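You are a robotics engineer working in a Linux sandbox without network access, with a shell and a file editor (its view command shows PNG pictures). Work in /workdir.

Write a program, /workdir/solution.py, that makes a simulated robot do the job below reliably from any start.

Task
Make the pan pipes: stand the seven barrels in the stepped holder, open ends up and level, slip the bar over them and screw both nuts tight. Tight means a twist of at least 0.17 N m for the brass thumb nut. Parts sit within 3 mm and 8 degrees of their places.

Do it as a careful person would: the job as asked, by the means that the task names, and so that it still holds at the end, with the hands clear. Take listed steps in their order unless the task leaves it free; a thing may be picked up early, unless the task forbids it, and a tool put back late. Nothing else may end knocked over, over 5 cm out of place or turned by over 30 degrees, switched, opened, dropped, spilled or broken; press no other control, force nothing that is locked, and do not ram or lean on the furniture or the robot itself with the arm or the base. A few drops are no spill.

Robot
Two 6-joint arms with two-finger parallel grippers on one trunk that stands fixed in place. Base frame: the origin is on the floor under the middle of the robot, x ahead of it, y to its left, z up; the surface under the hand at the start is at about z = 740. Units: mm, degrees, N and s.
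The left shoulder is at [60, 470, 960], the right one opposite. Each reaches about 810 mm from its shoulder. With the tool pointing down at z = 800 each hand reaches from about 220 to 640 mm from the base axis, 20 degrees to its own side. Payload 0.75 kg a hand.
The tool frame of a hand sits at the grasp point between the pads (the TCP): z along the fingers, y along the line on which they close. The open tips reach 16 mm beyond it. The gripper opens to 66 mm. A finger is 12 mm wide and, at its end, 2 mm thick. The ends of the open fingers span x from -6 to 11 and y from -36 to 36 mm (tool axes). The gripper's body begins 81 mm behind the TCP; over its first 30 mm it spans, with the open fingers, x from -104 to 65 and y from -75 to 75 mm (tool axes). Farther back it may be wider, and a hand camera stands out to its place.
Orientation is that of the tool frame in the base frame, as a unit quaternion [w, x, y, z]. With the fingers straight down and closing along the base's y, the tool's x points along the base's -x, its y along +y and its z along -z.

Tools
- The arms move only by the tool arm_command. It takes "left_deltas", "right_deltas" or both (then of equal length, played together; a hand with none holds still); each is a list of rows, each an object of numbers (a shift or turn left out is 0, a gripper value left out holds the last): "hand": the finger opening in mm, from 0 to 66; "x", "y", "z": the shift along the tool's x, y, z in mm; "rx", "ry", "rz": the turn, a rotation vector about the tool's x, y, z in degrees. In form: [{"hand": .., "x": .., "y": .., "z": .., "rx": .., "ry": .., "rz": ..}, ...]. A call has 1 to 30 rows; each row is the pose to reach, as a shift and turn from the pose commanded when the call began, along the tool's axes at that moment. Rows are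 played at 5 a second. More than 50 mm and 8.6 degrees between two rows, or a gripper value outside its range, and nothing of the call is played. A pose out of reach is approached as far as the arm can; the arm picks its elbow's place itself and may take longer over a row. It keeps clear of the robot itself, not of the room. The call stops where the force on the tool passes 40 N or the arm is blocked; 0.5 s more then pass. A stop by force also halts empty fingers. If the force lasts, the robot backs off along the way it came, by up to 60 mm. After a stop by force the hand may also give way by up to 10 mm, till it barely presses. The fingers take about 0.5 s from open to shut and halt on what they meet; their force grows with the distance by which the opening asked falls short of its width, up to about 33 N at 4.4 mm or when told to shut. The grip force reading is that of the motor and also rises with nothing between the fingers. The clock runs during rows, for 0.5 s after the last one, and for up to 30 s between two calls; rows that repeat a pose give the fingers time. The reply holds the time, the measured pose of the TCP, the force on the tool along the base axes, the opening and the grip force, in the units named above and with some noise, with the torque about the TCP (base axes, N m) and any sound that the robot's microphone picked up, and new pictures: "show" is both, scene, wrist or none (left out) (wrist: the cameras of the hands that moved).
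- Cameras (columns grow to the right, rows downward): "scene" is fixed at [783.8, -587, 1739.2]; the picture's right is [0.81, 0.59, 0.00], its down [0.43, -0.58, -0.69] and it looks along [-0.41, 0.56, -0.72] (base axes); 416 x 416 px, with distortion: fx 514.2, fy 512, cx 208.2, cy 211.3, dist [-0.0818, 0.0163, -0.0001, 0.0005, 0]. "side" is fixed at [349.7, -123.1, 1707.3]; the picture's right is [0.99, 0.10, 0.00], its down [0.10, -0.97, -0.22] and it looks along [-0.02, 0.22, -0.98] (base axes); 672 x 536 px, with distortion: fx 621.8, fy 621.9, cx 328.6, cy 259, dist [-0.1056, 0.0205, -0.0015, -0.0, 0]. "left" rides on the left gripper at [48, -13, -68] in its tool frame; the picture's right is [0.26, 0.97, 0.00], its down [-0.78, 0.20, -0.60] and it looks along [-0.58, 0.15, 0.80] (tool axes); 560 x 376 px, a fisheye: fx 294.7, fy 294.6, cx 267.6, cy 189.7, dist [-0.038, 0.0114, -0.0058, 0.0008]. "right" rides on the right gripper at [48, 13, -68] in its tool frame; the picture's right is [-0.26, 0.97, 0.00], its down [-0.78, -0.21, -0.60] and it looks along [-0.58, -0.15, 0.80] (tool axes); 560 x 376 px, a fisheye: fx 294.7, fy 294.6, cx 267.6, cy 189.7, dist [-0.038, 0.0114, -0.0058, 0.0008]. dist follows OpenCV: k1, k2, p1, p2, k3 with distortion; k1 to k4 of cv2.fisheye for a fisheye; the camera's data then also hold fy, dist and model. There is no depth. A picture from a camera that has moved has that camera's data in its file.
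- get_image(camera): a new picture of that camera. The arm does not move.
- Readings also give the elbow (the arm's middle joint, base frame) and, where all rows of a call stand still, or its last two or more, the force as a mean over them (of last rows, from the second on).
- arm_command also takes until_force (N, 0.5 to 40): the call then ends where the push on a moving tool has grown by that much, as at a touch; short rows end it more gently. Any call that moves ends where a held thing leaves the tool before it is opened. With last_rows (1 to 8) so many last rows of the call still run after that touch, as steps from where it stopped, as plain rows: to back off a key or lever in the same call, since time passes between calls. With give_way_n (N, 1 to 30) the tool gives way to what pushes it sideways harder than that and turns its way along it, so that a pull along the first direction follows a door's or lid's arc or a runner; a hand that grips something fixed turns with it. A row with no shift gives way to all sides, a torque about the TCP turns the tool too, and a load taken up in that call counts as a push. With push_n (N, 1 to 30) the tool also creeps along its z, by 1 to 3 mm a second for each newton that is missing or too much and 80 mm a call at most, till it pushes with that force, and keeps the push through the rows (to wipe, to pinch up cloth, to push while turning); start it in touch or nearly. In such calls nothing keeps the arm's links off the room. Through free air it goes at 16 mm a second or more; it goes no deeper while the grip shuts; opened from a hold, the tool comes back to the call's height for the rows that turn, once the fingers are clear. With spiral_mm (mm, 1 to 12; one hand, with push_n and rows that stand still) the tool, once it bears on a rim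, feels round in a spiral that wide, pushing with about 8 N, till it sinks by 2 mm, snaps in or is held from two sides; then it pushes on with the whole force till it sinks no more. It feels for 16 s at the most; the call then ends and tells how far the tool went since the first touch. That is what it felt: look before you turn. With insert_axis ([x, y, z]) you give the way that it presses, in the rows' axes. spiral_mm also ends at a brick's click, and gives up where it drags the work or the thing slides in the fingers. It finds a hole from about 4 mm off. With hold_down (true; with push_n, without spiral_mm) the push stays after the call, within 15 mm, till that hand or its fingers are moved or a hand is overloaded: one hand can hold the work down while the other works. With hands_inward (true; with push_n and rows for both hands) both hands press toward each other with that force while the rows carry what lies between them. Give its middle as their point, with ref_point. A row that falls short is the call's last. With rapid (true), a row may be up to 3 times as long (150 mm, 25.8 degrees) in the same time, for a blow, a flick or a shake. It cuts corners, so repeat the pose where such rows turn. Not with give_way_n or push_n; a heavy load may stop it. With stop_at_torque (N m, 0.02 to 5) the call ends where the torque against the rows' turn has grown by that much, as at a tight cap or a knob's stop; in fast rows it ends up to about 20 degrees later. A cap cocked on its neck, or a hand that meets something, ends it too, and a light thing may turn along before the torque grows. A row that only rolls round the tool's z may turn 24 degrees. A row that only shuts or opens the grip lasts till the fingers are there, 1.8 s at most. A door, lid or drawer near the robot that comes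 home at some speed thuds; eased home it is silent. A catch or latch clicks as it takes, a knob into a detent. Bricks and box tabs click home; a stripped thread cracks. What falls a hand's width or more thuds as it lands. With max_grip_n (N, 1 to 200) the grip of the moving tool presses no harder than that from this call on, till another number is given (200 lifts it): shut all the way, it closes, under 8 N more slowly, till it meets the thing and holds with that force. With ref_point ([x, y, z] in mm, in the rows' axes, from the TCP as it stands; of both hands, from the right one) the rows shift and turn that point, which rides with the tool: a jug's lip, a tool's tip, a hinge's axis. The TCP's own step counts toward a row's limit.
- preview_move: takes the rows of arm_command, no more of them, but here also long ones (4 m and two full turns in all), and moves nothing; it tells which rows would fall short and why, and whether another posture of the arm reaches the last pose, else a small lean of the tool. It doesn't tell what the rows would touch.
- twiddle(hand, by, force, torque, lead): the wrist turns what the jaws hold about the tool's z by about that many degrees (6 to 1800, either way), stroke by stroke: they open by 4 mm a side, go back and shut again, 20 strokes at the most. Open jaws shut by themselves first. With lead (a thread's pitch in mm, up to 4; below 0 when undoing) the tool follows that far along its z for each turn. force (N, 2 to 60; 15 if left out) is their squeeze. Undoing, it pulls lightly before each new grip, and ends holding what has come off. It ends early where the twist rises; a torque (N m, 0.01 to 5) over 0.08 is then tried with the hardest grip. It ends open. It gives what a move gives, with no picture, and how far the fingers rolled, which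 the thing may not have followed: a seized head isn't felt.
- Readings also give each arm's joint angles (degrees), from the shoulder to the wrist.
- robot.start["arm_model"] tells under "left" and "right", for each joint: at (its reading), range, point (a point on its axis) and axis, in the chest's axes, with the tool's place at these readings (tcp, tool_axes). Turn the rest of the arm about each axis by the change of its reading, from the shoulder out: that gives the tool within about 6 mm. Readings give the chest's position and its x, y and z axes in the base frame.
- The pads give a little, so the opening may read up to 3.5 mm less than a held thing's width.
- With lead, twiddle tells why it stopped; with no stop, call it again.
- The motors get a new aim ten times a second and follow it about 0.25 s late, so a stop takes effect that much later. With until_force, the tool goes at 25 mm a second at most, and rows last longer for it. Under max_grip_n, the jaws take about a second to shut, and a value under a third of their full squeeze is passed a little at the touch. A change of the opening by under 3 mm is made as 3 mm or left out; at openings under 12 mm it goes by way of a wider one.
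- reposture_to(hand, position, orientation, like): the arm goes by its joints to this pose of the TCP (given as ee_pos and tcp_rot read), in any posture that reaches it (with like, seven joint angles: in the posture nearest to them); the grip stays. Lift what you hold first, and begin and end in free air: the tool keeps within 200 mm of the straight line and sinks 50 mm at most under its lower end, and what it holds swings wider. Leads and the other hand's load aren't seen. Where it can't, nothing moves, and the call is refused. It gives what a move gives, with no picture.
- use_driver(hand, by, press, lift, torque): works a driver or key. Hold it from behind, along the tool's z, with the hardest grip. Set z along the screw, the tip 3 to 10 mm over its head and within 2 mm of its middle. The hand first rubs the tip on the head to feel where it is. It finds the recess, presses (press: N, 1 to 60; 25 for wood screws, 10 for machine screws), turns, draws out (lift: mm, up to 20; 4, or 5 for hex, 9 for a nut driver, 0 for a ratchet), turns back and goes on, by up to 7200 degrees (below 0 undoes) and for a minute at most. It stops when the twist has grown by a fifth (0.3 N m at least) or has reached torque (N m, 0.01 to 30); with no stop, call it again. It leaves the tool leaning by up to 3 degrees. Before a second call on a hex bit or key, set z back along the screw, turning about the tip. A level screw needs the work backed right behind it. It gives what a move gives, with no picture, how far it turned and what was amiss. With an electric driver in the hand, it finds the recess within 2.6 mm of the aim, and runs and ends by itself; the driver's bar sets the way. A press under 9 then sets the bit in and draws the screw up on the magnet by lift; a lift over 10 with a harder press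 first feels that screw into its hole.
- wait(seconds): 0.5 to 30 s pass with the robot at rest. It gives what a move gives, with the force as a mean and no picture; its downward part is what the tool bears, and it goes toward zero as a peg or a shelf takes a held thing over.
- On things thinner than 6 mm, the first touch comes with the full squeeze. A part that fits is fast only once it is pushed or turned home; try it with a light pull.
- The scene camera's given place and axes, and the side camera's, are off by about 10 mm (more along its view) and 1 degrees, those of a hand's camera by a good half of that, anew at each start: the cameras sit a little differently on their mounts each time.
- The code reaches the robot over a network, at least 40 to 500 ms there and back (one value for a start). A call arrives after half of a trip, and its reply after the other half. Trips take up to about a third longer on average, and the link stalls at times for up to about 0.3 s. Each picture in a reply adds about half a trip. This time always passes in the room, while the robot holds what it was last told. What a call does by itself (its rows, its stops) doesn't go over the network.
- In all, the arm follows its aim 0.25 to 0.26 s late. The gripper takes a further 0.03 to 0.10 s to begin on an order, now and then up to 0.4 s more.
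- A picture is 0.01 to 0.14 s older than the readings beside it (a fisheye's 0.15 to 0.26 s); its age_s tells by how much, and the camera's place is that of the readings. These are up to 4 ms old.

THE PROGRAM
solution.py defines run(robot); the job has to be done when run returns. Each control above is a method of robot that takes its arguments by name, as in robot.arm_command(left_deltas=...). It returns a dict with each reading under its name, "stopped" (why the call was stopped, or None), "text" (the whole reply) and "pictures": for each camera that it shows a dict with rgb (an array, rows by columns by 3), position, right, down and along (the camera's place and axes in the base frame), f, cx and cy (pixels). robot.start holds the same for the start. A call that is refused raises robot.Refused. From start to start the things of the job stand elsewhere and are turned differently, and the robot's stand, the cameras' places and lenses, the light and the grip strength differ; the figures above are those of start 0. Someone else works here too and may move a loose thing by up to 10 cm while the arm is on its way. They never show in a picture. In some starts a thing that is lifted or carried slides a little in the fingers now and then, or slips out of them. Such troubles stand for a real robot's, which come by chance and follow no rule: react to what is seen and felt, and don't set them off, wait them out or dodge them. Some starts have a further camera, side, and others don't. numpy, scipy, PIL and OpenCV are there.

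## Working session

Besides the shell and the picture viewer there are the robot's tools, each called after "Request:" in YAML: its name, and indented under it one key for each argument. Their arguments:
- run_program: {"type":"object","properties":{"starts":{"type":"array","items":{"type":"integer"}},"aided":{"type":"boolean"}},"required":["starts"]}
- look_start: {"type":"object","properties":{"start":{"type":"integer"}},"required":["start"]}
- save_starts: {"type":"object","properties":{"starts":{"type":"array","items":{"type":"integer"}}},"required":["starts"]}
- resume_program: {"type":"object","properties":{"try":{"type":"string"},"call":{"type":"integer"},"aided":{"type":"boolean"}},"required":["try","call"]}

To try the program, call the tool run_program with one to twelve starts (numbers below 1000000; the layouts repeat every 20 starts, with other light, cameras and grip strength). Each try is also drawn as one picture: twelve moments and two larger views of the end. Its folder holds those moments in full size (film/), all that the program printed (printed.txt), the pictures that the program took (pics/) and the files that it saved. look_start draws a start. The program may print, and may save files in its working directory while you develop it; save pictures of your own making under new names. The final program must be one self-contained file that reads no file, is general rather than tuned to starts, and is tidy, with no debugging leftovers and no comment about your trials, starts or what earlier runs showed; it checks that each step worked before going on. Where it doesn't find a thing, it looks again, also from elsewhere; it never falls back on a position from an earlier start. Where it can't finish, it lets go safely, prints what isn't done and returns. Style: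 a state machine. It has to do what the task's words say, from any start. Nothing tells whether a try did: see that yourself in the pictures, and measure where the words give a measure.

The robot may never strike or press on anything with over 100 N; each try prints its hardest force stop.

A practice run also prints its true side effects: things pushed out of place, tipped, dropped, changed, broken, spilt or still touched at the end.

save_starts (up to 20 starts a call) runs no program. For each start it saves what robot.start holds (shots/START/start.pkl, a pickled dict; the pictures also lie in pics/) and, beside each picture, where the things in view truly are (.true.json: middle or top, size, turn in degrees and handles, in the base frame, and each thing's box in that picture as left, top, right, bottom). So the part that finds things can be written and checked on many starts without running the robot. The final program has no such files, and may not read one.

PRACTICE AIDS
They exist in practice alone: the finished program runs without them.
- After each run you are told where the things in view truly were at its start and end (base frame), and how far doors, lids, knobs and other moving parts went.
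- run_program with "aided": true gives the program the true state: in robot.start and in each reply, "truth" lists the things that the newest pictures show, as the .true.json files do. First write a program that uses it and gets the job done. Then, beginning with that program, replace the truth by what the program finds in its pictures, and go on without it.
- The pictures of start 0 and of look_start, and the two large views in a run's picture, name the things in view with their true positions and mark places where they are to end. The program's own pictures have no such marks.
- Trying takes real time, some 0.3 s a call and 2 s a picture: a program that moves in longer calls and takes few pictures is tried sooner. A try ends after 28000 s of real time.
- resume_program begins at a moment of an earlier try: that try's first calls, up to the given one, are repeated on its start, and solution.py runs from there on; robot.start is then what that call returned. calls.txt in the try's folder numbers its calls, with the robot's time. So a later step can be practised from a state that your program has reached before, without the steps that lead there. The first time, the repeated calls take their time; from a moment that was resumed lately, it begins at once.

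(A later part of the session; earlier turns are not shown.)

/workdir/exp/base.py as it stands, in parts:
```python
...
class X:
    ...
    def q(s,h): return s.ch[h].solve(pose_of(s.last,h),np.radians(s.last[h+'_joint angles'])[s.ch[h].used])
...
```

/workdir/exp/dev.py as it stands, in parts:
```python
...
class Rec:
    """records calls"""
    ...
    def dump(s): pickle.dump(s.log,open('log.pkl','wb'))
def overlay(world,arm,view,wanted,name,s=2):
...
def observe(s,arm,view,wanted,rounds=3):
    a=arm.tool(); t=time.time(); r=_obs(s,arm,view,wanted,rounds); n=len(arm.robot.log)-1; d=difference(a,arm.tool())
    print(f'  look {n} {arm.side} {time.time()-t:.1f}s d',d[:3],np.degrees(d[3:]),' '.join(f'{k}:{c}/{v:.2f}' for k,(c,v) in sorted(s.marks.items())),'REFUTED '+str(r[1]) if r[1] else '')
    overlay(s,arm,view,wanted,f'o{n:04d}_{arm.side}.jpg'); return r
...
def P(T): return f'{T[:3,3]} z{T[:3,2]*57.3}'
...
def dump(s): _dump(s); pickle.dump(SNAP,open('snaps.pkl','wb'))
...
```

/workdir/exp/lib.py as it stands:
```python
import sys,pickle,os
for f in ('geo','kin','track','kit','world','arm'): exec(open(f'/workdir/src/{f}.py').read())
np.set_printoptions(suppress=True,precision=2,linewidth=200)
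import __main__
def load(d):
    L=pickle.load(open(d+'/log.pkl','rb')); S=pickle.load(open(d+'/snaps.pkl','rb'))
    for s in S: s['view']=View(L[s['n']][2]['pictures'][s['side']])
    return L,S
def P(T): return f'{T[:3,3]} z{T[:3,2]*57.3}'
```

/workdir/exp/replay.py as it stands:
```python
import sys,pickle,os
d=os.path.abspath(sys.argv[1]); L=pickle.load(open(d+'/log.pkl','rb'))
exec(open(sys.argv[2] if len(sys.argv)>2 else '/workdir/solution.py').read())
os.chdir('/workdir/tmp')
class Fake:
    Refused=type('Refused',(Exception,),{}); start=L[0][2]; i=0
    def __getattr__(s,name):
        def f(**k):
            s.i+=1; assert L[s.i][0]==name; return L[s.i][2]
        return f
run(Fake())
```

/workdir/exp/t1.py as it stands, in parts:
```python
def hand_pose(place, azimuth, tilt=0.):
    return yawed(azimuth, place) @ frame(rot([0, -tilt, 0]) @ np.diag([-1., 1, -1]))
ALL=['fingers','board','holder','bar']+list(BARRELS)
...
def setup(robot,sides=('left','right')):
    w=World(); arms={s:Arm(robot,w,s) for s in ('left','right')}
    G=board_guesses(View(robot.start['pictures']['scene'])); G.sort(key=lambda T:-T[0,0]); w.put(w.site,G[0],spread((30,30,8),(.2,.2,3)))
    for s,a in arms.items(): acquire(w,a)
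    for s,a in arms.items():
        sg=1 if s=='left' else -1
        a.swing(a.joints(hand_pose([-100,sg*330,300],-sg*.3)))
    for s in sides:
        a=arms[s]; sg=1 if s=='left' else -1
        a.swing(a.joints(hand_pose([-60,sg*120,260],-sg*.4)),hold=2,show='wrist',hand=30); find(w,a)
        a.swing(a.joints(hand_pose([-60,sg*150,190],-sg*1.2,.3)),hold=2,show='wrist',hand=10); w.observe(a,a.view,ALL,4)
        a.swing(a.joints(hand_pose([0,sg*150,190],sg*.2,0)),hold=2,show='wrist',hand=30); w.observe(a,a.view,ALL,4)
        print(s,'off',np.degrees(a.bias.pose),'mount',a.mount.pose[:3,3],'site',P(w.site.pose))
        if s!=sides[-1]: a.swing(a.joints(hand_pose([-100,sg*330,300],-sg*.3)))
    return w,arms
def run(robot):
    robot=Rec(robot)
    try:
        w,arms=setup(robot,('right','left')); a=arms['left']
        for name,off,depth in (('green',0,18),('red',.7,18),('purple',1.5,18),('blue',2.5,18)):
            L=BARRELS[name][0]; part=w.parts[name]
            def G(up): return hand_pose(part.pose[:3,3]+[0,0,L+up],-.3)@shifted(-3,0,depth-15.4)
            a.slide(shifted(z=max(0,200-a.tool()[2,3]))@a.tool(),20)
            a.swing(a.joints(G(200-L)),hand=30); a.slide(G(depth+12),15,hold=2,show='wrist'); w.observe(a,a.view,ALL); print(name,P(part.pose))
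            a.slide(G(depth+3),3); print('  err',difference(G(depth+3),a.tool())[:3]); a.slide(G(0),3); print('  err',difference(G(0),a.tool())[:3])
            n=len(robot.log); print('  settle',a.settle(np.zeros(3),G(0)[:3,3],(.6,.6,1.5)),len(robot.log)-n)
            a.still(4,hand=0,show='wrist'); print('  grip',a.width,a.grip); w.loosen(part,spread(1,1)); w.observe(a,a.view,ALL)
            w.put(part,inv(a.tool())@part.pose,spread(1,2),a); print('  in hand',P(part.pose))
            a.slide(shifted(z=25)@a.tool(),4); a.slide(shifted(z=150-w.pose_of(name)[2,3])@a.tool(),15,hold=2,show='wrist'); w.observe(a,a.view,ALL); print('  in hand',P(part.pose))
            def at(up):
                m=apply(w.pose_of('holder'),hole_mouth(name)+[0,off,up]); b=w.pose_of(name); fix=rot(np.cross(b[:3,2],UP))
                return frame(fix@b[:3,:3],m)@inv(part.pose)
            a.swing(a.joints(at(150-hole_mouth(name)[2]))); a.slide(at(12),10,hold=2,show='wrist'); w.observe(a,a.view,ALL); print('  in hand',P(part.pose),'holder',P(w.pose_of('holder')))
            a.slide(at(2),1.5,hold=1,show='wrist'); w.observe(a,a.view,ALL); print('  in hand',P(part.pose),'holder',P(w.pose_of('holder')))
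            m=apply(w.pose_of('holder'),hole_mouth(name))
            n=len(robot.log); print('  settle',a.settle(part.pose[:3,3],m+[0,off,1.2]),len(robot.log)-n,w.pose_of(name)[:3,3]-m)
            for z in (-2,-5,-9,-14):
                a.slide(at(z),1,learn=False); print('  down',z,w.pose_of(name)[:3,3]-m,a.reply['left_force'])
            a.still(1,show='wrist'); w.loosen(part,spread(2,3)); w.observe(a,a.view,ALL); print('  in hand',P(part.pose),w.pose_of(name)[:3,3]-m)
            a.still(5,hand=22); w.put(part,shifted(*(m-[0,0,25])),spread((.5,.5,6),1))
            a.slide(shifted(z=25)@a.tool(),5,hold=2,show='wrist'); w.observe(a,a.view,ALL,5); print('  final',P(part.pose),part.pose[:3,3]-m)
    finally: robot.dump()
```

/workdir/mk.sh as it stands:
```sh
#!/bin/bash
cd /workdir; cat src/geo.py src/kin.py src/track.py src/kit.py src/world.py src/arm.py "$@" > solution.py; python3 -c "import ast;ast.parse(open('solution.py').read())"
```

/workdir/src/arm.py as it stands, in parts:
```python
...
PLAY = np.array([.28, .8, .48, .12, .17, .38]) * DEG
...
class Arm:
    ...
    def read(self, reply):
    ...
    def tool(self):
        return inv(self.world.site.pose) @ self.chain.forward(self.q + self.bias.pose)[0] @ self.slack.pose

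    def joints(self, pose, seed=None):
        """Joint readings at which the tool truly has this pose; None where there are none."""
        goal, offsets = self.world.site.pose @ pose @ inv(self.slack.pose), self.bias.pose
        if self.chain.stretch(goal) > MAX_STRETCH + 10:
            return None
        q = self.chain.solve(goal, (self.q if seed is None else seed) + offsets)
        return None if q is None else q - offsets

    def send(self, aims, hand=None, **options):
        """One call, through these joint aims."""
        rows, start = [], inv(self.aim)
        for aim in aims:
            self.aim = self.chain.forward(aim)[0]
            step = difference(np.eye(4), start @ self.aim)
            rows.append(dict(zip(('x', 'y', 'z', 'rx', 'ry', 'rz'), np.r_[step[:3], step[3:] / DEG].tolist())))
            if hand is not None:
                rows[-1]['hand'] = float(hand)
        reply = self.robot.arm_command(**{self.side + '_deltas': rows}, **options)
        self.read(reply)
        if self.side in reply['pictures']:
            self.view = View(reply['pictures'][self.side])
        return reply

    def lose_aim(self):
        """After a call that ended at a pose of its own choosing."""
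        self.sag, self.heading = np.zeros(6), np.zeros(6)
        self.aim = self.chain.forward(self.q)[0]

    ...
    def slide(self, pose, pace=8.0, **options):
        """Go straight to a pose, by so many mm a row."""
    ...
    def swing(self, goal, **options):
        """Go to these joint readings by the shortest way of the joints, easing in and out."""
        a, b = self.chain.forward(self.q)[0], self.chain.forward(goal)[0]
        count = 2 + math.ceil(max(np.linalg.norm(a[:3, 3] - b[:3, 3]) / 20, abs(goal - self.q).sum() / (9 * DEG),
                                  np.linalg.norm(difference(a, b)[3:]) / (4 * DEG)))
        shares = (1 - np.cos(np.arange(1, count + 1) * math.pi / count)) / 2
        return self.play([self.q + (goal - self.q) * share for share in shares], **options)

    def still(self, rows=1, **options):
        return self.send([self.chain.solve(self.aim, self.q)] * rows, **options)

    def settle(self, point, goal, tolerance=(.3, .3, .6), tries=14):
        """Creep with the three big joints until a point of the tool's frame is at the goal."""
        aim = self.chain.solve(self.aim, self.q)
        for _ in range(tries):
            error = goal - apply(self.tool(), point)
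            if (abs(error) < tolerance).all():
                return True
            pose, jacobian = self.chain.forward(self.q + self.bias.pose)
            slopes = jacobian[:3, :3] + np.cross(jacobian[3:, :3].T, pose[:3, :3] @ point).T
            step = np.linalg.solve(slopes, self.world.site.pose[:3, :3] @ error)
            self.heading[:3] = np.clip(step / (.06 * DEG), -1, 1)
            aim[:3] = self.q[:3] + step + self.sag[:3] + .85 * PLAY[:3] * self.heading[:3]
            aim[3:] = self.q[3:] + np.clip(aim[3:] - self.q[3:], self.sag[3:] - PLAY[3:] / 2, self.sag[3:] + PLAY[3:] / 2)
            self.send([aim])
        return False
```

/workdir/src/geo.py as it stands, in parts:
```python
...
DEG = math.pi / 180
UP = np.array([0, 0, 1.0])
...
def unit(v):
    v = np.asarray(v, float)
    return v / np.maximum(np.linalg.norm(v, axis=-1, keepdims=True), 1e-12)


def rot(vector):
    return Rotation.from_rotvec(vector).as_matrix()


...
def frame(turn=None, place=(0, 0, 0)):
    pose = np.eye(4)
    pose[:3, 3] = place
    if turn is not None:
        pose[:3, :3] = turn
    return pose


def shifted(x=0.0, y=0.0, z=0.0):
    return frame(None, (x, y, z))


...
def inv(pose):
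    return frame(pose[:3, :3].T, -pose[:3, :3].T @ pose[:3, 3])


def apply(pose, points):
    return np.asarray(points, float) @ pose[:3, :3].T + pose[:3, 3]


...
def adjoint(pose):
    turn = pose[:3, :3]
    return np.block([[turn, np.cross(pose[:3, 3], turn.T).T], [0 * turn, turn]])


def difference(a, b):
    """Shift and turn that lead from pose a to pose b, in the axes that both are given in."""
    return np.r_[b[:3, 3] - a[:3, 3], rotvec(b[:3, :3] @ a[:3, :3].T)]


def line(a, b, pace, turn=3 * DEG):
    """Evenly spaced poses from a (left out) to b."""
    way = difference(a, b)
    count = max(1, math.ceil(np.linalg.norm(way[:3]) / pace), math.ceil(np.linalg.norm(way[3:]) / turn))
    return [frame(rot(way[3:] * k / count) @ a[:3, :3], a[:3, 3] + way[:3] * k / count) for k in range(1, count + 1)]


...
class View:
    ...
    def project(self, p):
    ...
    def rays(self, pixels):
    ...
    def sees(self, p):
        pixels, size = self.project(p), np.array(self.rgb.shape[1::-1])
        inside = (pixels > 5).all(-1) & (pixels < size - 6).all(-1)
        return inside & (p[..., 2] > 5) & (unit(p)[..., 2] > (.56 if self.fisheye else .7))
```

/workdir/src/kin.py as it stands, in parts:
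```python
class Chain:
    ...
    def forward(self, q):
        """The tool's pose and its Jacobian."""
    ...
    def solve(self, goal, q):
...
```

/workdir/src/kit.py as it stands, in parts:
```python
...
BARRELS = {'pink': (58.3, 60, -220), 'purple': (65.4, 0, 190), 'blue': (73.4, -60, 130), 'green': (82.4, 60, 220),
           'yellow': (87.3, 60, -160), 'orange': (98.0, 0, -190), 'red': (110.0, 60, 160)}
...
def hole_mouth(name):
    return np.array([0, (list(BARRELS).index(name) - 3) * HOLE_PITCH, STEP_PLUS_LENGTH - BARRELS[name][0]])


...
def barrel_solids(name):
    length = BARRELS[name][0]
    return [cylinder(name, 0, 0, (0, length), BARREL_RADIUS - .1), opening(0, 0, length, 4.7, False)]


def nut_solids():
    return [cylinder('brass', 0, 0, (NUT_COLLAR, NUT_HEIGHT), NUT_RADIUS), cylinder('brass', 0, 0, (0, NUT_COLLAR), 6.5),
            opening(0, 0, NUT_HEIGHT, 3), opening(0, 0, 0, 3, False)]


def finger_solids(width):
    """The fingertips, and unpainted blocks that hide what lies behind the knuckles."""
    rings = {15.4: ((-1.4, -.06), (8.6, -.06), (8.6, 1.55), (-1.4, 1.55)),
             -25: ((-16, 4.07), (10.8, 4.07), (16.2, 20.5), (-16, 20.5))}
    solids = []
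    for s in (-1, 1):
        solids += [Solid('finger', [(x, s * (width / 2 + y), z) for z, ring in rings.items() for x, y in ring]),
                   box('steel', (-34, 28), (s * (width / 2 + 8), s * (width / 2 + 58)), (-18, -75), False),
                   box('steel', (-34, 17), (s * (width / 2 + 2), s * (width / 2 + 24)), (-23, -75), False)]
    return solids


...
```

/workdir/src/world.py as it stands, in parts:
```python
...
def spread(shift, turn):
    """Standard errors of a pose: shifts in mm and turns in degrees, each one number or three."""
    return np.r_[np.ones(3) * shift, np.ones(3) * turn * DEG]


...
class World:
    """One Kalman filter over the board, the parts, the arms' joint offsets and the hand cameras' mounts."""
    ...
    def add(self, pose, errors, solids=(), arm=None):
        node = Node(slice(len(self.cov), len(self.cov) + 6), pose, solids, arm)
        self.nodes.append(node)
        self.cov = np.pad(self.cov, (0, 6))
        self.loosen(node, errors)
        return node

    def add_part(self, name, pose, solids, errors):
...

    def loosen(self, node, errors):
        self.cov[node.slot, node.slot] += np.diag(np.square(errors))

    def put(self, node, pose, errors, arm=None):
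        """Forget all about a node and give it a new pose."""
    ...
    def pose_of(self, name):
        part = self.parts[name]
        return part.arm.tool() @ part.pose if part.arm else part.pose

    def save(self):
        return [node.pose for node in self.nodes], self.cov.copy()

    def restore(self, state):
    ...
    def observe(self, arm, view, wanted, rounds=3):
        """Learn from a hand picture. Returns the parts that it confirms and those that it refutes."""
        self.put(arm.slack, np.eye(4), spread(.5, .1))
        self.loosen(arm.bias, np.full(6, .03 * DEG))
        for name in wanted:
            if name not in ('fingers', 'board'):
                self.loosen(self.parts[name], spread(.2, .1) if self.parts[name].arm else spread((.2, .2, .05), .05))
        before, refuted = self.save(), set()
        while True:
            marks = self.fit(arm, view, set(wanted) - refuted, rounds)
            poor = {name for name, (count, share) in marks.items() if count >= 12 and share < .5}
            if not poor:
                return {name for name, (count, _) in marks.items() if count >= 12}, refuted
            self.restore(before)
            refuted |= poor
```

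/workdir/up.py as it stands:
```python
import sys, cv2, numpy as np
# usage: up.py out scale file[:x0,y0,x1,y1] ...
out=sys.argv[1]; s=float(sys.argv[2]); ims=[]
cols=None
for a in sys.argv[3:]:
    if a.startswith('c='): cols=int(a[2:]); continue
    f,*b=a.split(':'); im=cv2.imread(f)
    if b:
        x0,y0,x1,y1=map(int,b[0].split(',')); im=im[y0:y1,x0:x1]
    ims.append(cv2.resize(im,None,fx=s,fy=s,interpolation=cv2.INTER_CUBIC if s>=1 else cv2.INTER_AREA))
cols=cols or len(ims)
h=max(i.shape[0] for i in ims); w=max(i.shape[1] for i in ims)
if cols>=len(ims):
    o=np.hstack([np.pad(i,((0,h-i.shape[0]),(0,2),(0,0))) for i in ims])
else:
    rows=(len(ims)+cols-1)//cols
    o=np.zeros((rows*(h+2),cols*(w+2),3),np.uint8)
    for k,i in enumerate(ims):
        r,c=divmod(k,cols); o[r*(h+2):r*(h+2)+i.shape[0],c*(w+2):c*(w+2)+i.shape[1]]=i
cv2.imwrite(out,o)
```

```bash
cd /workdir; cat > src/track.py <<'E'
# ---------------------------------------------------------------- finding modelled edges in pictures

PAINT = {'table': (190, 188, 150), 'board': (85, 115, 130), 'ply': (160, 152, 112), 'block': (130, 108, 76),
         'bar': (140, 112, 85), 'hole': (38, 34, 22), 'steel': (150, 155, 160), 'label': (205, 215, 212),
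         'finger': (42, 46, 44), 'brass': (150, 128, 35), 'pink': (165, 110, 138), 'purple': (100, 72, 140),
         'blue': (55, 85, 160), 'green': (60, 130, 75), 'yellow': (160, 148, 55), 'orange': (165, 105, 55),
         'red': (140, 65, 55)}
PAINTS = list(PAINT)
SHADES = np.log(np.array(list(PAINT.values()), float) + 8)
GLOSSY = PAINTS.index('pink')


class Solid:
    """A convex piece: a prism given by the corners of its two ends, or a cylinder along z."""

    def __init__(self, paint, corners=None, centre=None, radius=0, half=0, traced=True):
        self.paint, self.traced = PAINTS.index(paint), traced
        self.round = corners is None
        if self.round:
            self.centre, self.radius, self.half = np.array(centre, float), radius, half
            self.reach = math.hypot(radius, half)
            turns = np.arange(16) * math.pi / 8
            self.corners = self.centre + [(radius * math.cos(a), radius * math.sin(a), z)
                                          for z in (-half, half) for a in turns]
            return
        self.corners = np.array(corners, float)
        self.centre = self.corners.mean(0)
        self.reach = np.linalg.norm(self.corners - self.centre, axis=1).max()
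        n = len(self.corners) // 2
        ring = [(i, (i + 1) % n) for i in range(n)]
        self.links = np.array(ring + [(a + n, b + n) for a, b in ring] + [(i, i + n) for i in range(n)])
        a, b, c = self.corners[np.array([(0, 1, 2), (n, n + 1, n + 2)] + [(i, j, j + n) for i, j in ring]).T]
        normals = unit(np.cross(b - a, c - a))
        self.normals = normals * np.sign(((a - self.centre) * normals).sum(1))[:, None]
        self.offsets = (a * self.normals).sum(1)

    def hit(self, eye, rays):
        """Distance at which each ray enters the solid; inf where it misses."""
        if self.round:
            o = eye - self.centre
            a = np.maximum((rays[:, :2] ** 2).sum(1), 1e-12)
            b = rays[:, :2] @ o[:2]
            disc = b * b - a * (o[:2] @ o[:2] - self.radius ** 2)
            root = np.sqrt(np.maximum(disc, 0))
            caps = (np.array([-self.half, self.half]) - o[2]) / (rays[:, 2:] + 1e-12)
            near = np.maximum((-b - root) / a, caps.min(1))
            far = np.where(disc > 0, np.minimum((-b + root) / a, caps.max(1)), -np.inf)
        else:
            slope = rays @ self.normals.T + 1e-12
            at = (self.offsets - self.normals @ eye) / slope
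            near, far = np.where(slope < 0, at, -np.inf).max(1), np.where(slope > 0, at, np.inf).min(1)
        return np.where((near < far) & (near > 0), near, np.inf)

    def outline(self, eye, pitch):
        """Points and directions along the edges, about pitch radians apart as seen from eye.

        The sheen of a glossy tube blurs its flanks inward, so these points are numbered in opposite pairs.
        """
        step = max(pitch * np.linalg.norm(self.centre - eye), .5)
        points, tangents, pairs, ends = [], [], [], []
        if self.round:
            n = max(12, int(4 * math.pi * self.radius / step))
            turns = (np.arange(n) + .5) * 2 * math.pi / n
            ring = np.stack([np.cos(turns), np.sin(turns), 0 * turns], 1)
            for z in [self.half] if self.half < .1 else [self.half, -self.half]:
                points.append(self.centre + ring * self.radius + [0, 0, z])
                tangents.append(np.cross(UP, ring))
                pairs.append(np.zeros(n, int))
            o = eye - self.centre
            if math.hypot(o[0], o[1]) > self.radius * 1.05 and self.half >= .1:
                for side in (-1, 1):
                    a = math.atan2(o[1], o[0]) + side * math.acos(self.radius / math.hypot(o[0], o[1]))
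                    p = self.centre + self.radius * np.array([math.cos(a), math.sin(a), 0])
                    ends.append((p - UP * self.half, p + UP * self.half))
        else:
            ends = self.corners[self.links]
        for a, b in ends:
            n = max(1, min(48, int(np.linalg.norm(b - a) / step + 1e-6)))
            points.append(a + ((np.arange(n) + .5) / n)[:, None] * (b - a))
            tangents.append(np.tile(unit(b - a), (n, 1)))
            pairs.append(np.arange(1, n + 1) * (self.paint >= GLOSSY))
        return np.vstack(points), np.vstack(tangents), np.concatenate(pairs)


def box(paint, xs, ys, zs, traced=True):
    ring = [(xs[0], ys[0]), (xs[1], ys[0]), (xs[1], ys[1]), (xs[0], ys[1])]
    return Solid(paint, [(x, y, z) for z in zs for x, y in ring], traced=traced)


def cylinder(paint, x, y, zs, radius, traced=True):
    return Solid(paint, centre=(x, y, (zs[0] + zs[1]) / 2), radius=radius, half=(zs[1] - zs[0]) / 2, traced=traced)


def opening(x, y, z, radius, traced=True):
    return cylinder('hole', x, y, (z - .03, z + .03), radius, traced)


def cast(parts, rays):
    """Depth, paint and part index of the first thing on each camera ray. A part is (pose in the camera, solids)."""
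    depth, paint, owner = np.full(len(rays), np.inf), np.zeros(len(rays), int), np.full(len(rays), -1)
    for index, (pose, solids) in enumerate(parts):
        eye, local = inv(pose)[:3, 3], rays @ pose[:3, :3]
        for solid in solids:
            way = solid.centre - eye
            gap = way @ way - solid.reach ** 2
            near = np.flatnonzero(local @ way > math.sqrt(gap)) if gap > 0 else np.arange(len(rays))
            if len(near):
                at = solid.hit(eye, local[near])
                first = at < depth[near]
                near = near[first]
                depth[near], paint[near], owner[near] = at[first], solid.paint, index
    return depth, paint, owner


def sample(image, pixels):
    if not pixels.size:
        return np.zeros(pixels.shape[:-1] + image.shape[2:])
    flat = pixels.reshape(len(pixels), -1, 2).astype(np.float32)
    values = cv2.remap(image, flat[..., 0], flat[..., 1], cv2.INTER_LINEAR, borderMode=cv2.BORDER_REPLICATE)
    return values.reshape(pixels.shape[:-1] + image.shape[2:])


class Edges:
    """Visible edge points of some parts, with the colour step to be expected across each."""

    def __init__(self, view, parts, wanted, pitch):
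        found = [(np.zeros((0, 3)), np.zeros((0, 3)), np.zeros(0, int), np.zeros(0, int))]
        for index in wanted:
            pose, solids = parts[index]
            for solid in solids:
                if solid.traced:
                    p, t, pair = solid.outline(inv(pose)[:3, 3], pitch)
                    found.append((apply(pose, p), t @ pose[:3, :3].T, np.full(len(p), index),
                                  np.where(pair, pair + 50 * index, 0)))
        self.point, tangent, self.owner, self.pair = (np.concatenate(a) for a in zip(*found))
        self.pixel = view.project(self.point)
        self.normal = unit(view.project(self.point + tangent * .1) - self.pixel)[:, ::-1] * [1, -1]
        self.keep(view.sees(self.point))
        self.keep(cast(parts, unit(self.point))[0] > np.linalg.norm(self.point, axis=1) - 1.5)
        across = self.pixel[:, None] + self.normal[:, None] * np.array([-3, -.6, .6, 3])[:, None]
        _, paint, owner = (a.reshape(-1, 4) for a in cast(parts, view.rays(across.reshape(-1, 2))))
        self.paints = paint[:, 1:3]
        self.dark = np.isin(self.paints, [PAINTS.index('hole'), PAINTS.index('finger')]).any(1) & (self.pair == 0)
        step = SHADES[paint[:, 1]] - SHADES[paint[:, 2]]
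        self.weights = unit(step - np.where(self.dark, 0, .85 + .15 * (self.pair > 0))[:, None] * step.mean(1)[:, None])
        self.contrast = (step * self.weights).sum(1)
        clean = (paint[:, 0] == paint[:, 1]) & (paint[:, 2] == paint[:, 3])
        own = (owner[:, 1:3] == self.owner[:, None]).any(1)
        self.keep(clean & own & (self.contrast > .2) & (paint != PAINTS.index('steel')).all(1))
        self.keep((self.pair == 0) | (np.bincount(self.pair, minlength=1)[self.pair] == 2))

    def keep(self, which):
        for name, values in vars(self).items():
            setattr(self, name, values[which])

    def paired(self, values):
        """These values, with those of each pair of points replaced by their mean."""
        sums = np.zeros((self.pair.max() + 1,) + values.shape[1:])
        np.add.at(sums, self.pair, values)
        return np.where((self.pair > 0).reshape((-1,) + (1,) * (values.ndim - 1)), sums[self.pair] / 2, values)

    def search(self, view, reach):
        """Offset along each normal of the matching step within about reach pixels, and whether there is one."""
        soft = self.pair > 0
        reach = reach + 1.5 * soft
        steps = np.arange(-math.ceil(reach.max()) - 4, math.ceil(reach.max()) + 4.01, .5)
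        lines = self.pixel[:, None] + self.normal[:, None] * steps[:, None]
        side = self.normal[:, None, ::-1] * [1.3, -1.3]
        colours = sum(sample(view.rgb, lines + k * side) for k in (-1, 0, 1)) / 3
        shade = (np.log(colours + 8) * self.weights[:, None]).sum(2)
        drop = np.where(soft[:, None], shade[:, 3:-13] - shade[:, 13:-3], shade[:, 5:-11] - shade[:, 11:-5])
        drop /= self.contrast[:, None]
        rows, away = np.arange(len(drop)), abs(steps[8:-8]) / reach[:, None]
        best = (np.minimum(drop, 1 + .1 * drop) * np.exp(-.35 * away ** 2) * (away <= 1)).argmax(1)
        found = (drop[rows, best] > .25) & (abs(steps[best + 8]) < reach - .5)
        near = colours[rows[:, None], best[:, None] + np.arange(17)]
        change = near[:, 2:4].sum(1) - near[:, -4:-2].sum(1)
        mix = (near * (change - soft[:, None] * change.mean(1, keepdims=True))[:, None]).sum(2)
        slope = (mix[:, :-2] - mix[:, 2:]) * (abs(np.arange(-7, 8)) <= 5 + 2 * soft[:, None])
        slope = np.maximum(slope - .4 * slope.max(1, keepdims=True), 0) + 1e-9
        offset = steps[best + 8] + slope @ np.arange(-3.5, 3.6, .5) / slope.sum(1)
        return self.paired(offset), self.paired(found * 1.0) == 1

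    def slopes(self, view):
        """How each point's offset along its normal changes with a shift and turn in the camera's frame."""
        moved = view.project(self.point[:, None] + np.eye(3) * .01) - self.pixel[:, None]
        slopes = (moved * self.normal[:, None]).sum(2) / .01
        return self.paired(np.hstack([slopes, np.cross(self.point, slopes)]))

    def best_of(self, view, steps):
        """Of some shifts and turns in the camera's frame, the one that lays the edges best on the picture."""
        shade, scores = cv2.GaussianBlur(np.log(view.rgb + 8), (0, 0), 2), []
        for some in np.array_split(steps, len(steps) // 400 + 1):
            pixels = view.project(self.point @ rot(some[:, 3:]).transpose(0, 2, 1) + some[:, None, :3])
            drop = sample(shade, pixels - self.normal * 4) - sample(shade, pixels + self.normal * 4)
            scores.append(np.clip((drop * self.weights).sum(2) / self.contrast, -.6, .6).mean(1))
        return steps[np.concatenate(scores).argmax()]


E
python3 - <<'E'
s=open('/workdir/src/kit.py').read()
s=s.replace("BARREL_RADIUS - .1), opening(0, 0, length, 4.7, False)]","BARREL_RADIUS - .1), opening(0, 0, length, 4.7)]")
s=s.replace("box('steel', (-34, 28), (s * (width / 2 + 8), s * (width / 2 + 58)), (-18, -75), False),","box('steel', (-30, 22), (s * (width / 2 + 16), s * (width / 2 + 50)), (-22, -75), False),")
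s=s.replace("box('steel', (-34, 17), (s * (width / 2 + 2), s * (width / 2 + 24)), (-23, -75), False)]","box('steel', (-30, 12), (s * (width / 2 + 3), s * (width / 2 + 24)), (-23, -75), False)]")
open('/workdir/src/kit.py','w').write(s)
E
sed -i 's/m-\[0,0,25\]/m-[0,0,26.7]/' exp/t1.py; ./mk.sh exp/dev.py exp/t1.py; python3 exp/replay.py runs/008_start3 2>&1 | grep -v "^(" | cut -c1-220 | sed -n '9,60p'; python3 up.py v/a.png 1.6 tmp/o0012_left.jpg:400,100,720,520 tmp/o0020_left.jpg:400,100,720,520 tmp/o0025_left.jpg:400,100,720,520 tmp/o0044_left.jpg:400,100,720,520 tmp/o0060_left.jpg:400,100,720,520 tmp/o0079_left.jpg:400,100,720,520 c=3
```

```text
  look 9 left 0.1s d [ 0.06  0.1  -0.16] [-0.01  0.    0.04] board:277/0.94 fingers:113/0.92 green:10/1.00 holder:184/0.93 purple:26/1.00 red:48/0.98 
left off [-0.   -0.38  0.19  1.18 -0.49  2.65] mount [ 54.76 -16.84 -67.74] site [347.91  44.21 740.11] z[-0.07 -0.13 57.3 ]
  look 12 left 0.1s d [ 0.15  0.74 -0.88] [ 0.02  0.02 -0.02] board:220/0.88 fingers:115/0.93 green:89/0.90 holder:22/0.91 purple:2/1.00 red:48/1.00 
green [ 59.99 219.94  11.01] z[-0.03  0.15 57.3 ]
  err [ 0.51  0.26 -0.04]
  err [-0.6  -0.91  0.29]
  settle False 14
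  grip 10.5 25.2
  look 29 left 0.2s d [-1.77  0.66 -4.13] [0.19 0.48 0.42] board:277/0.94 fingers:90/0.82 holder:364/0.86 orange:12/1.00 pink:16/1.00 purple:4/1.00 red:45/1.00 yellow:9/1.00 REFUTED {'green'}
  in hand [ 51.02 215.96 143.72] z[  0.29  -0.06 -57.3 ]
Traceback (most recent call last):
  File "/workdir/exp/replay.py", line 11, in <module>
    run(Fake())
    ~~~^^^^^^^^
  File "<string>", line 799, in run
  File "<string>", line 686, in slide
Trouble: the left arm does not reach
```

View /workdir/v/a.png

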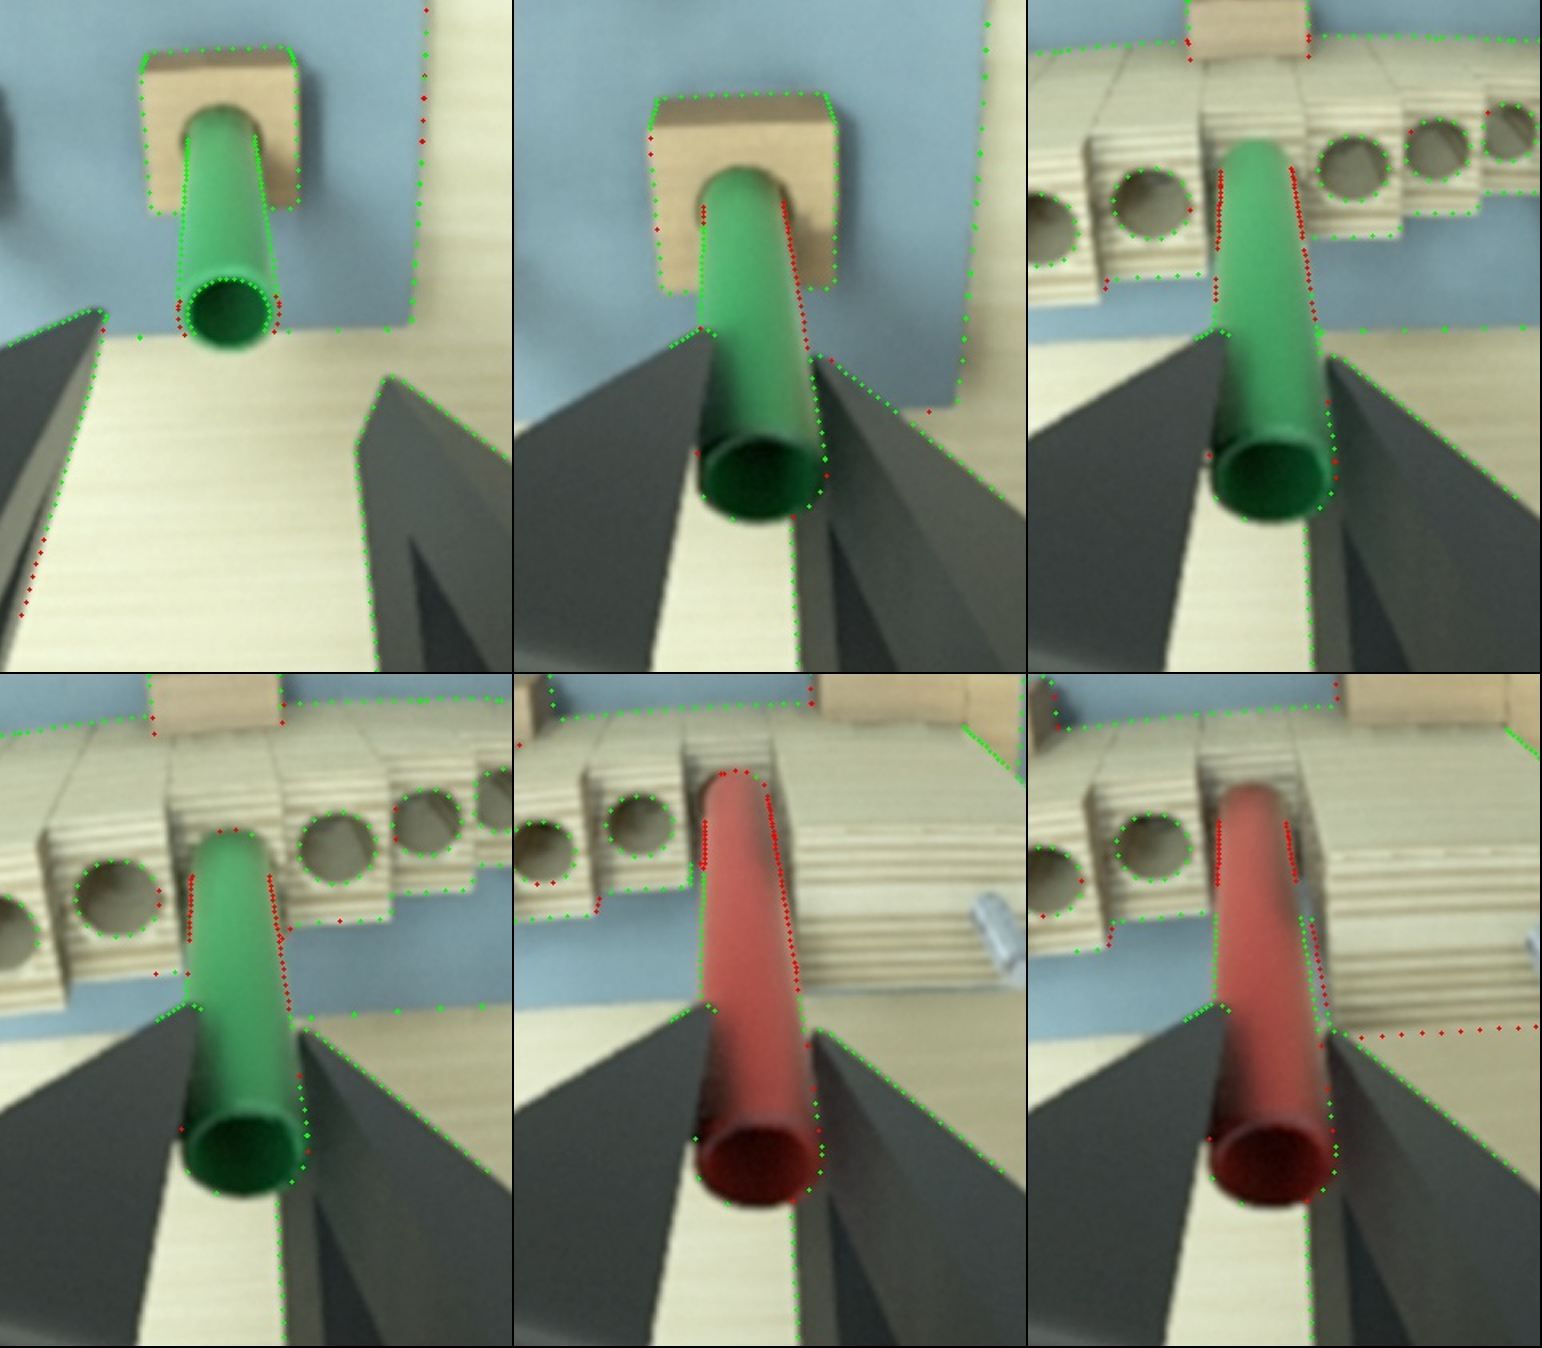

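```bash
cd /workdir; cat >> exp/lib.py <<'E'
exec(open('/workdir/exp/dev.py').read().split('def overlay')[1].split('_fit=')[0].join(['def overlay','']))
def fresh(b):
    w,a=pickle.loads(b)
    for n,p in w.parts.items():
        p.solids=barrel_solids(n) if n in BARRELS else nut_solids() if 'nut' in n else globals()[n+'_solids']()
    return w,a
_fit=World.fit
def fit(s,*a,**k):
    s.marks=_fit(s,*a,**k); return s.marks
World.fit=fit
def marks(w): return ' '.join(f'{k}:{c}/{v:.2f}' for k,(c,v) in sorted(w.marks.items()))
E
python3 - <<'E'
s=open('/workdir/src/track.py').read()
s=s.replace('''        clean = (paint[:, 0] == paint[:, 1]) & (paint[:, 2] == paint[:, 3])
''','''        outer, outer_owner = paint[:, [0, 3]], owner[:, [0, 3]]
        rim = (outer == PAINTS.index('hole')) & (outer_owner == owner[:, 1:3]) & (self.paints >= GLOSSY)
        clean = ((outer == self.paints) | rim).all(1)
''')
open('/workdir/src/track.py','w').write(s)
E
cat > tmp/b3.py <<'E'
exec(open('/workdir/exp/lib.py').read())
L,S=load('/workdir/runs/008_start3')
for s in S:
    if s['n']>=12:
        w,a=fresh(s['before']); v=s['view']; name='green' if s['n']<47 else 'red' if s['n']<82 else 'purple'
        p=w.parts[name]
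        if p.arm: w.loosen(p,spread(1,1))
        r=w.observe(a,v,s['wanted']); sd=np.sqrt(np.diag(w.cov)[p.slot])
        print(s['n'],name,P(p.pose),'top',apply(p.pose,[0,0,BARRELS[name][0]]),'sd',sd[:3],w.marks.get(name),r[1],'hold',P(w.pose_of('holder'))if 0 else '',w.pose_of(name)[:3,3]-apply(w.pose_of('holder'),hole_mouth(name)))
        overlay(w,a,v,s['wanted'],f"/workdir/tmp/o{s['n']:04d}_left.jpg")
E
python3 tmp/b3.py | sed 's/np.float64//g;s/np.int64//g'; python3 up.py v/a.png 1.4 tmp/o0022_left.jpg:400,100,720,520 tmp/o0024_left.jpg:400,100,720,520 tmp/o0025_left.jpg:400,100,720,520  tmp/o0057_left.jpg:400,100,720,520 tmp/o0059_left.jpg:400,100,720,520 tmp/o0096_left.jpg:400,100,720,520 c=3
```

```text
12 green [ 59.98 219.93  11.  ] z[-0.06  0.11 57.3 ] top [ 59.9 220.1  93.4] sd [0.55 0.15 0.16] ((99), (0.8080808080808081)) set() hold  [ 15.1  220.07 -62.35]
20 green [ 59.73 218.99  10.96] z[-0.09  1.19 57.29] top [ 59.6  220.7   93.35] sd [1.04 0.14 0.68] ((99), (0.6666666666666666)) set() hold  [ 14.97 219.15 -62.39]
22 green [ 3.59  0.15 80.14] z[  0.47  -0.23 -57.3 ] top [ 4.27 -0.18 -2.25] sd [0.31 0.12 0.67] ((142), (0.6690140845070423)) set() hold  [ 15.11 219.07  76.17]
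24 green [ 3.02  0.69 83.63] z[ -0.57   0.01 -57.3 ] top [2.2  0.7  1.24] sd [0.32 0.13 0.62] ((120), (0.875)) set() hold  [-0.91 -2.18  9.95]
25 green [ 2.77  0.62 83.83] z[ -0.54   0.1  -57.3 ] top [2.   0.77 1.44] sd [0.9  0.13 0.62] ((98), (0.8775510204081632)) set() hold  [-1.16 -0.15 -2.01]
44 green [ 3.23  0.8  84.77] z[ -1.34   0.12 -57.28] top [1.3  0.98 2.4 ] sd [1.8  0.16 0.78] ((76), (0.8026315789473685)) set() hold  [  1.35  -0.21 -16.16]
46 green [45.15  0.05 43.56] z[ 0.6   0.24 57.3 ] top [ 46.01   0.39 125.95] sd [0.53 0.26 2.4 ] ((58), (0.6896551724137931)) set() hold  [  0.45  -0.41 -29.77]
49 red [ 59.51 159.77  11.04] z[ 0.05  0.16 57.3 ] top [ 59.61 160.08 121.04] sd [0.29 0.14 0.2 ] ((114), (0.8245614035087719)) set() hold  [ 14.67 108.46 -34.66]
55 red [ 59.77 159.52  11.34] z[-0.27  1.12 57.29] top [ 59.25 161.67 121.32] sd [0.95 0.13 0.67] ((113), (0.7256637168141593)) set() hold  [ 15.   108.26 -34.35]
57 red [  3.37   0.21 107.05] z[  0.1   -0.07 -57.3 ] top [ 3.57  0.08 -2.95] sd [0.3  0.13 0.76] ((145), (0.7379310344827587)) set() hold  [ 14.54 108.23 106.16]
59 red [  3.06  -0.15 109.67] z[ -0.5    0.49 -57.3 ] top [ 2.1   0.8  -0.32] sd [0.34 0.16 0.67] ((131), (0.8244274809160306)) set() hold  [-0.12 -0.72 12.43]
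60 red [  3.46  -0.84 109.97] z[ -0.8    0.88 -57.29] top [ 1.93  0.86 -0.01] sd [0.3  0.15 0.62] ((129), (0.8217054263565892)) set() hold  [-2.22  0.3   2.28]
79 red [  3.28  -0.33 110.7 ] z[ -1.01   0.67 -57.29] top [1.34 0.96 0.72] sd [1.98 0.18 0.8 ] ((96), (0.8229166666666666)) set() hold  [  0.59  -0.72 -15.97]
81 red [45.18 50.85 13.08] z[ 1.2   0.18 57.29] top [ 47.47  51.2  123.05] sd [0.52 0.31 1.38] ((77), (0.7922077922077922)) set() hold  [  0.08  -0.56 -32.49]
84 purple [  0.01 190.03  10.97] z[-0.19 -0.08 57.3 ] top [ -0.2  189.94  76.37] sd [0.32 0.18 0.23] ((87), (0.7931034482758621)) set() hold  [-44.64 223.56 -79.38]
94 purple [ -0.17 189.51   9.98] z[ 0.5   0.62 57.29] top [  0.4  190.22  75.37] sd [0.88 0.16 0.65] ((77), (0.6493506493506493)) set() hold  [-44.82 223.05 -80.37]
96 purple [ 1.9   0.05 62.26] z[  1.28   0.2  -57.29] top [ 3.36  0.28 -3.12] sd [0.35 0.11 0.88] ((102), (0.6274509803921569)) set() hold  [-43.83 223.58  59.87]
```

View /workdir/v/a.png

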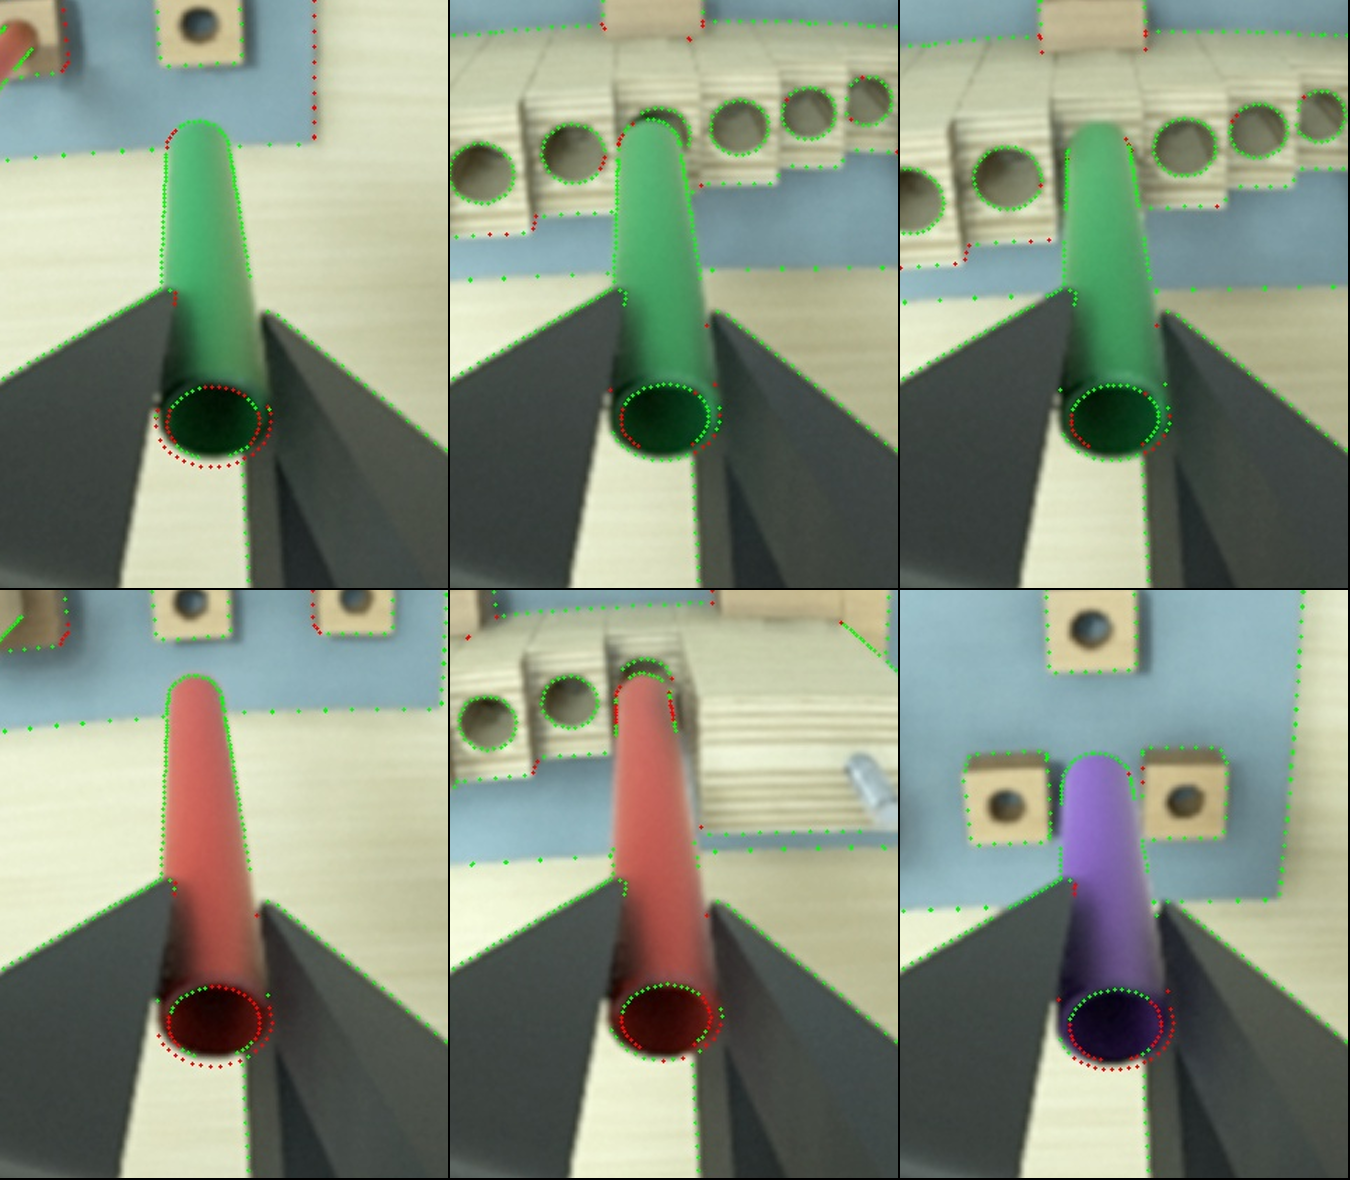

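```bash
cd /workdir; python3 - <<'E'
s=open('/workdir/src/kit.py').read()
s=s.replace("opening(0, 0, length, 4.7)]","opening(0, 0, length, 4.7, False)]")
open('/workdir/src/kit.py','w').write(s)
s=open('/workdir/src/world.py').read()
s=s.replace('''    def loosen(self, node, errors):
        self.cov[node.slot, node.slot] += np.diag(np.square(errors))

    def put(self, node, pose, errors, arm=None):''','''    def loosen(self, node, errors, about=None):
        """Allow for further errors, in the node's own axes or about another frame given like its pose."""
        lever = np.eye(6) if about is None else adjoint(inv(node.pose) @ about)
        self.cov[node.slot, node.slot] += lever * np.square(errors) @ lever.T

    def put(self, node, pose, errors, arm=None, about=None):''').replace('''        self.loosen(node, errors)

    def pose_of''','''        self.loosen(node, errors, about)

    def pose_of''')
s=s.replace('''                self.loosen(self.parts[name], spread(.2, .1) if self.parts[name].arm else spread((.2, .2, .05), .05))
''','''                part = self.parts[name]
                if part.arm:
                    self.loosen(part, spread((.1, .03, .3), (.1, .5, .1)), shifted(3, 0, 10))
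                else:
                    self.loosen(part, spread((.2, .2, .05), .05))
''')
open('/workdir/src/world.py','w').write(s)
s=open('/workdir/src/arm.py').read()
i=s.index('    def settle(')
s=s[:i]+'''    def ease(self, shift, pace=1.0, **options):
        """Shift slowly with the commanded orientation untouched, which is the steadiest way to move."""
        pose, jacobian = self.chain.forward(self.q)
        shift = self.world.site.pose[:3, :3] @ shift
        heading = np.clip(self.heading[0] + np.linalg.solve(jacobian, np.r_[shift, 0, 0, 0])[0] / (.05 * DEG), -1, 1)
        shift = shift + jacobian[:3, 0] * PLAY[0] * (heading - self.heading[0])
        before, lag = self.q[0], self.chain.solve(self.aim, self.q)[0] - self.q[0]
        poses = line(self.aim, shifted(*shift) @ self.aim, pace)
        reply = self.command(poses + poses[-1:] * options.pop('hold', 0), **options)
        lag = self.chain.solve(self.aim, self.q)[0] - self.q[0]
        self.sag[0] = np.clip(self.sag[0], lag - PLAY[0], lag + PLAY[0])
        self.heading[0] = (lag - self.sag[0]) / PLAY[0]
        return reply


'''
s=s.replace('''    def send(self, aims, hand=None, **options):
        """One call, through these joint aims."""
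        rows, start = [], inv(self.aim)
        for aim in aims:
            self.aim = self.chain.forward(aim)[0]
''','''    def send(self, aims, **options):
        return self.command([self.chain.forward(aim)[0] for aim in aims], **options)

    def command(self, poses, hand=None, **options):
        """One call, through these commanded poses."""
        rows, start = [], inv(self.aim)
        for self.aim in poses:
''').replace("return self.send([self.chain.solve(self.aim, self.q)] * rows, **options)","return self.command([self.aim] * rows, **options)")
open('/workdir/src/arm.py','w').write(s)
s=open('/workdir/exp/t1.py').read()
open('/workdir/exp/setup.py','w').write(s[:s.index('def run(')].replace("    for s in sides:","    for s in sides:"))
E
cat > exp/t2.py <<'E'
def run(robot):
    robot=Rec(robot)
    try:
        w,arms=setup(robot,('left',)); a=arms['left']; name='green'; depth=18; hole='orange'
        L=BARRELS[name][0]; part=w.parts[name]
        def G(up): return hand_pose(part.pose[:3,3]+[0,0,L+up],-.3)@shifted(-3,0,depth-15.4)
        a.swing(a.joints(G(200-L)),hand=30); a.slide(G(depth+12),15,hold=2,show='wrist'); w.observe(a,a.view,ALL)
        a.slide(G(depth+3),3)
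        for z in (9,0): a.ease(G(z)[:3,3]-a.tool()[:3,3],2); print('  err',difference(G(z),a.tool())[:3])
        a.still(4,hand=0); T=inv(a.tool())@part.pose; T[1,3]=0
        w.put(part,T,spread((.4,.15,.4),(.3,2,1)),a,shifted(3,0,10)); print('  in hand',P(part.pose))
        a.slide(shifted(z=25)@a.tool(),4); a.slide(shifted(z=150-w.pose_of(name)[2,3])@a.tool(),15,hold=2,show='wrist'); w.observe(a,a.view,ALL); print('  in hand',P(part.pose))
        def M(): return apply(w.pose_of('holder'),hole_mouth(hole))
        def at(up,off=(0,0)):
            b=w.pose_of(name); fix=rot(np.cross(b[:3,2],UP))
            return frame(fix@b[:3,:3],M()+[*off,up])@inv(part.pose)
        def tip(): return w.pose_of(name)[:3,3]-M()
        a.swing(a.joints(at(150-hole_mouth(hole)[2]))); a.slide(at(30),10)
        for off in [(0,0),(1,0),(-1,0),(0,1),(0,-1),(1.8,0),(-1.8,0),(0,1.8),(0,-1.8),(2.5,0),(0,2.5)]:
            print('OFF',off)
            a.slide(at(22,off),3); a.slide(at(12,off),2,hold=1,show='wrist'); w.observe(a,a.view,ALL); print('  in hand',P(part.pose),'holder',P(w.pose_of('holder')),'tip',tip())
            for z in (7,2): a.ease(np.array([*off,z])-tip()); print('   ',z,tip())
            if max(off)==2.5:
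                r=a.still(2,push_n=8,spiral_mm=4); a.lose_aim(); print('   spiral',tip(),r['text'].split('chest position')[0][-400:],r['text'].split('chest axes')[1][60:])
            else:
              for dz in (3,3,5): a.ease(np.array([0,0,-dz])); print('    d',dz,tip(),a.reply['left_force'])
            a.slide(at(22,off),3,learn=False)
    finally: robot.dump()
E
./mk.sh exp/dev.py exp/setup.py exp/t2.py
```

```text
(no output)
```

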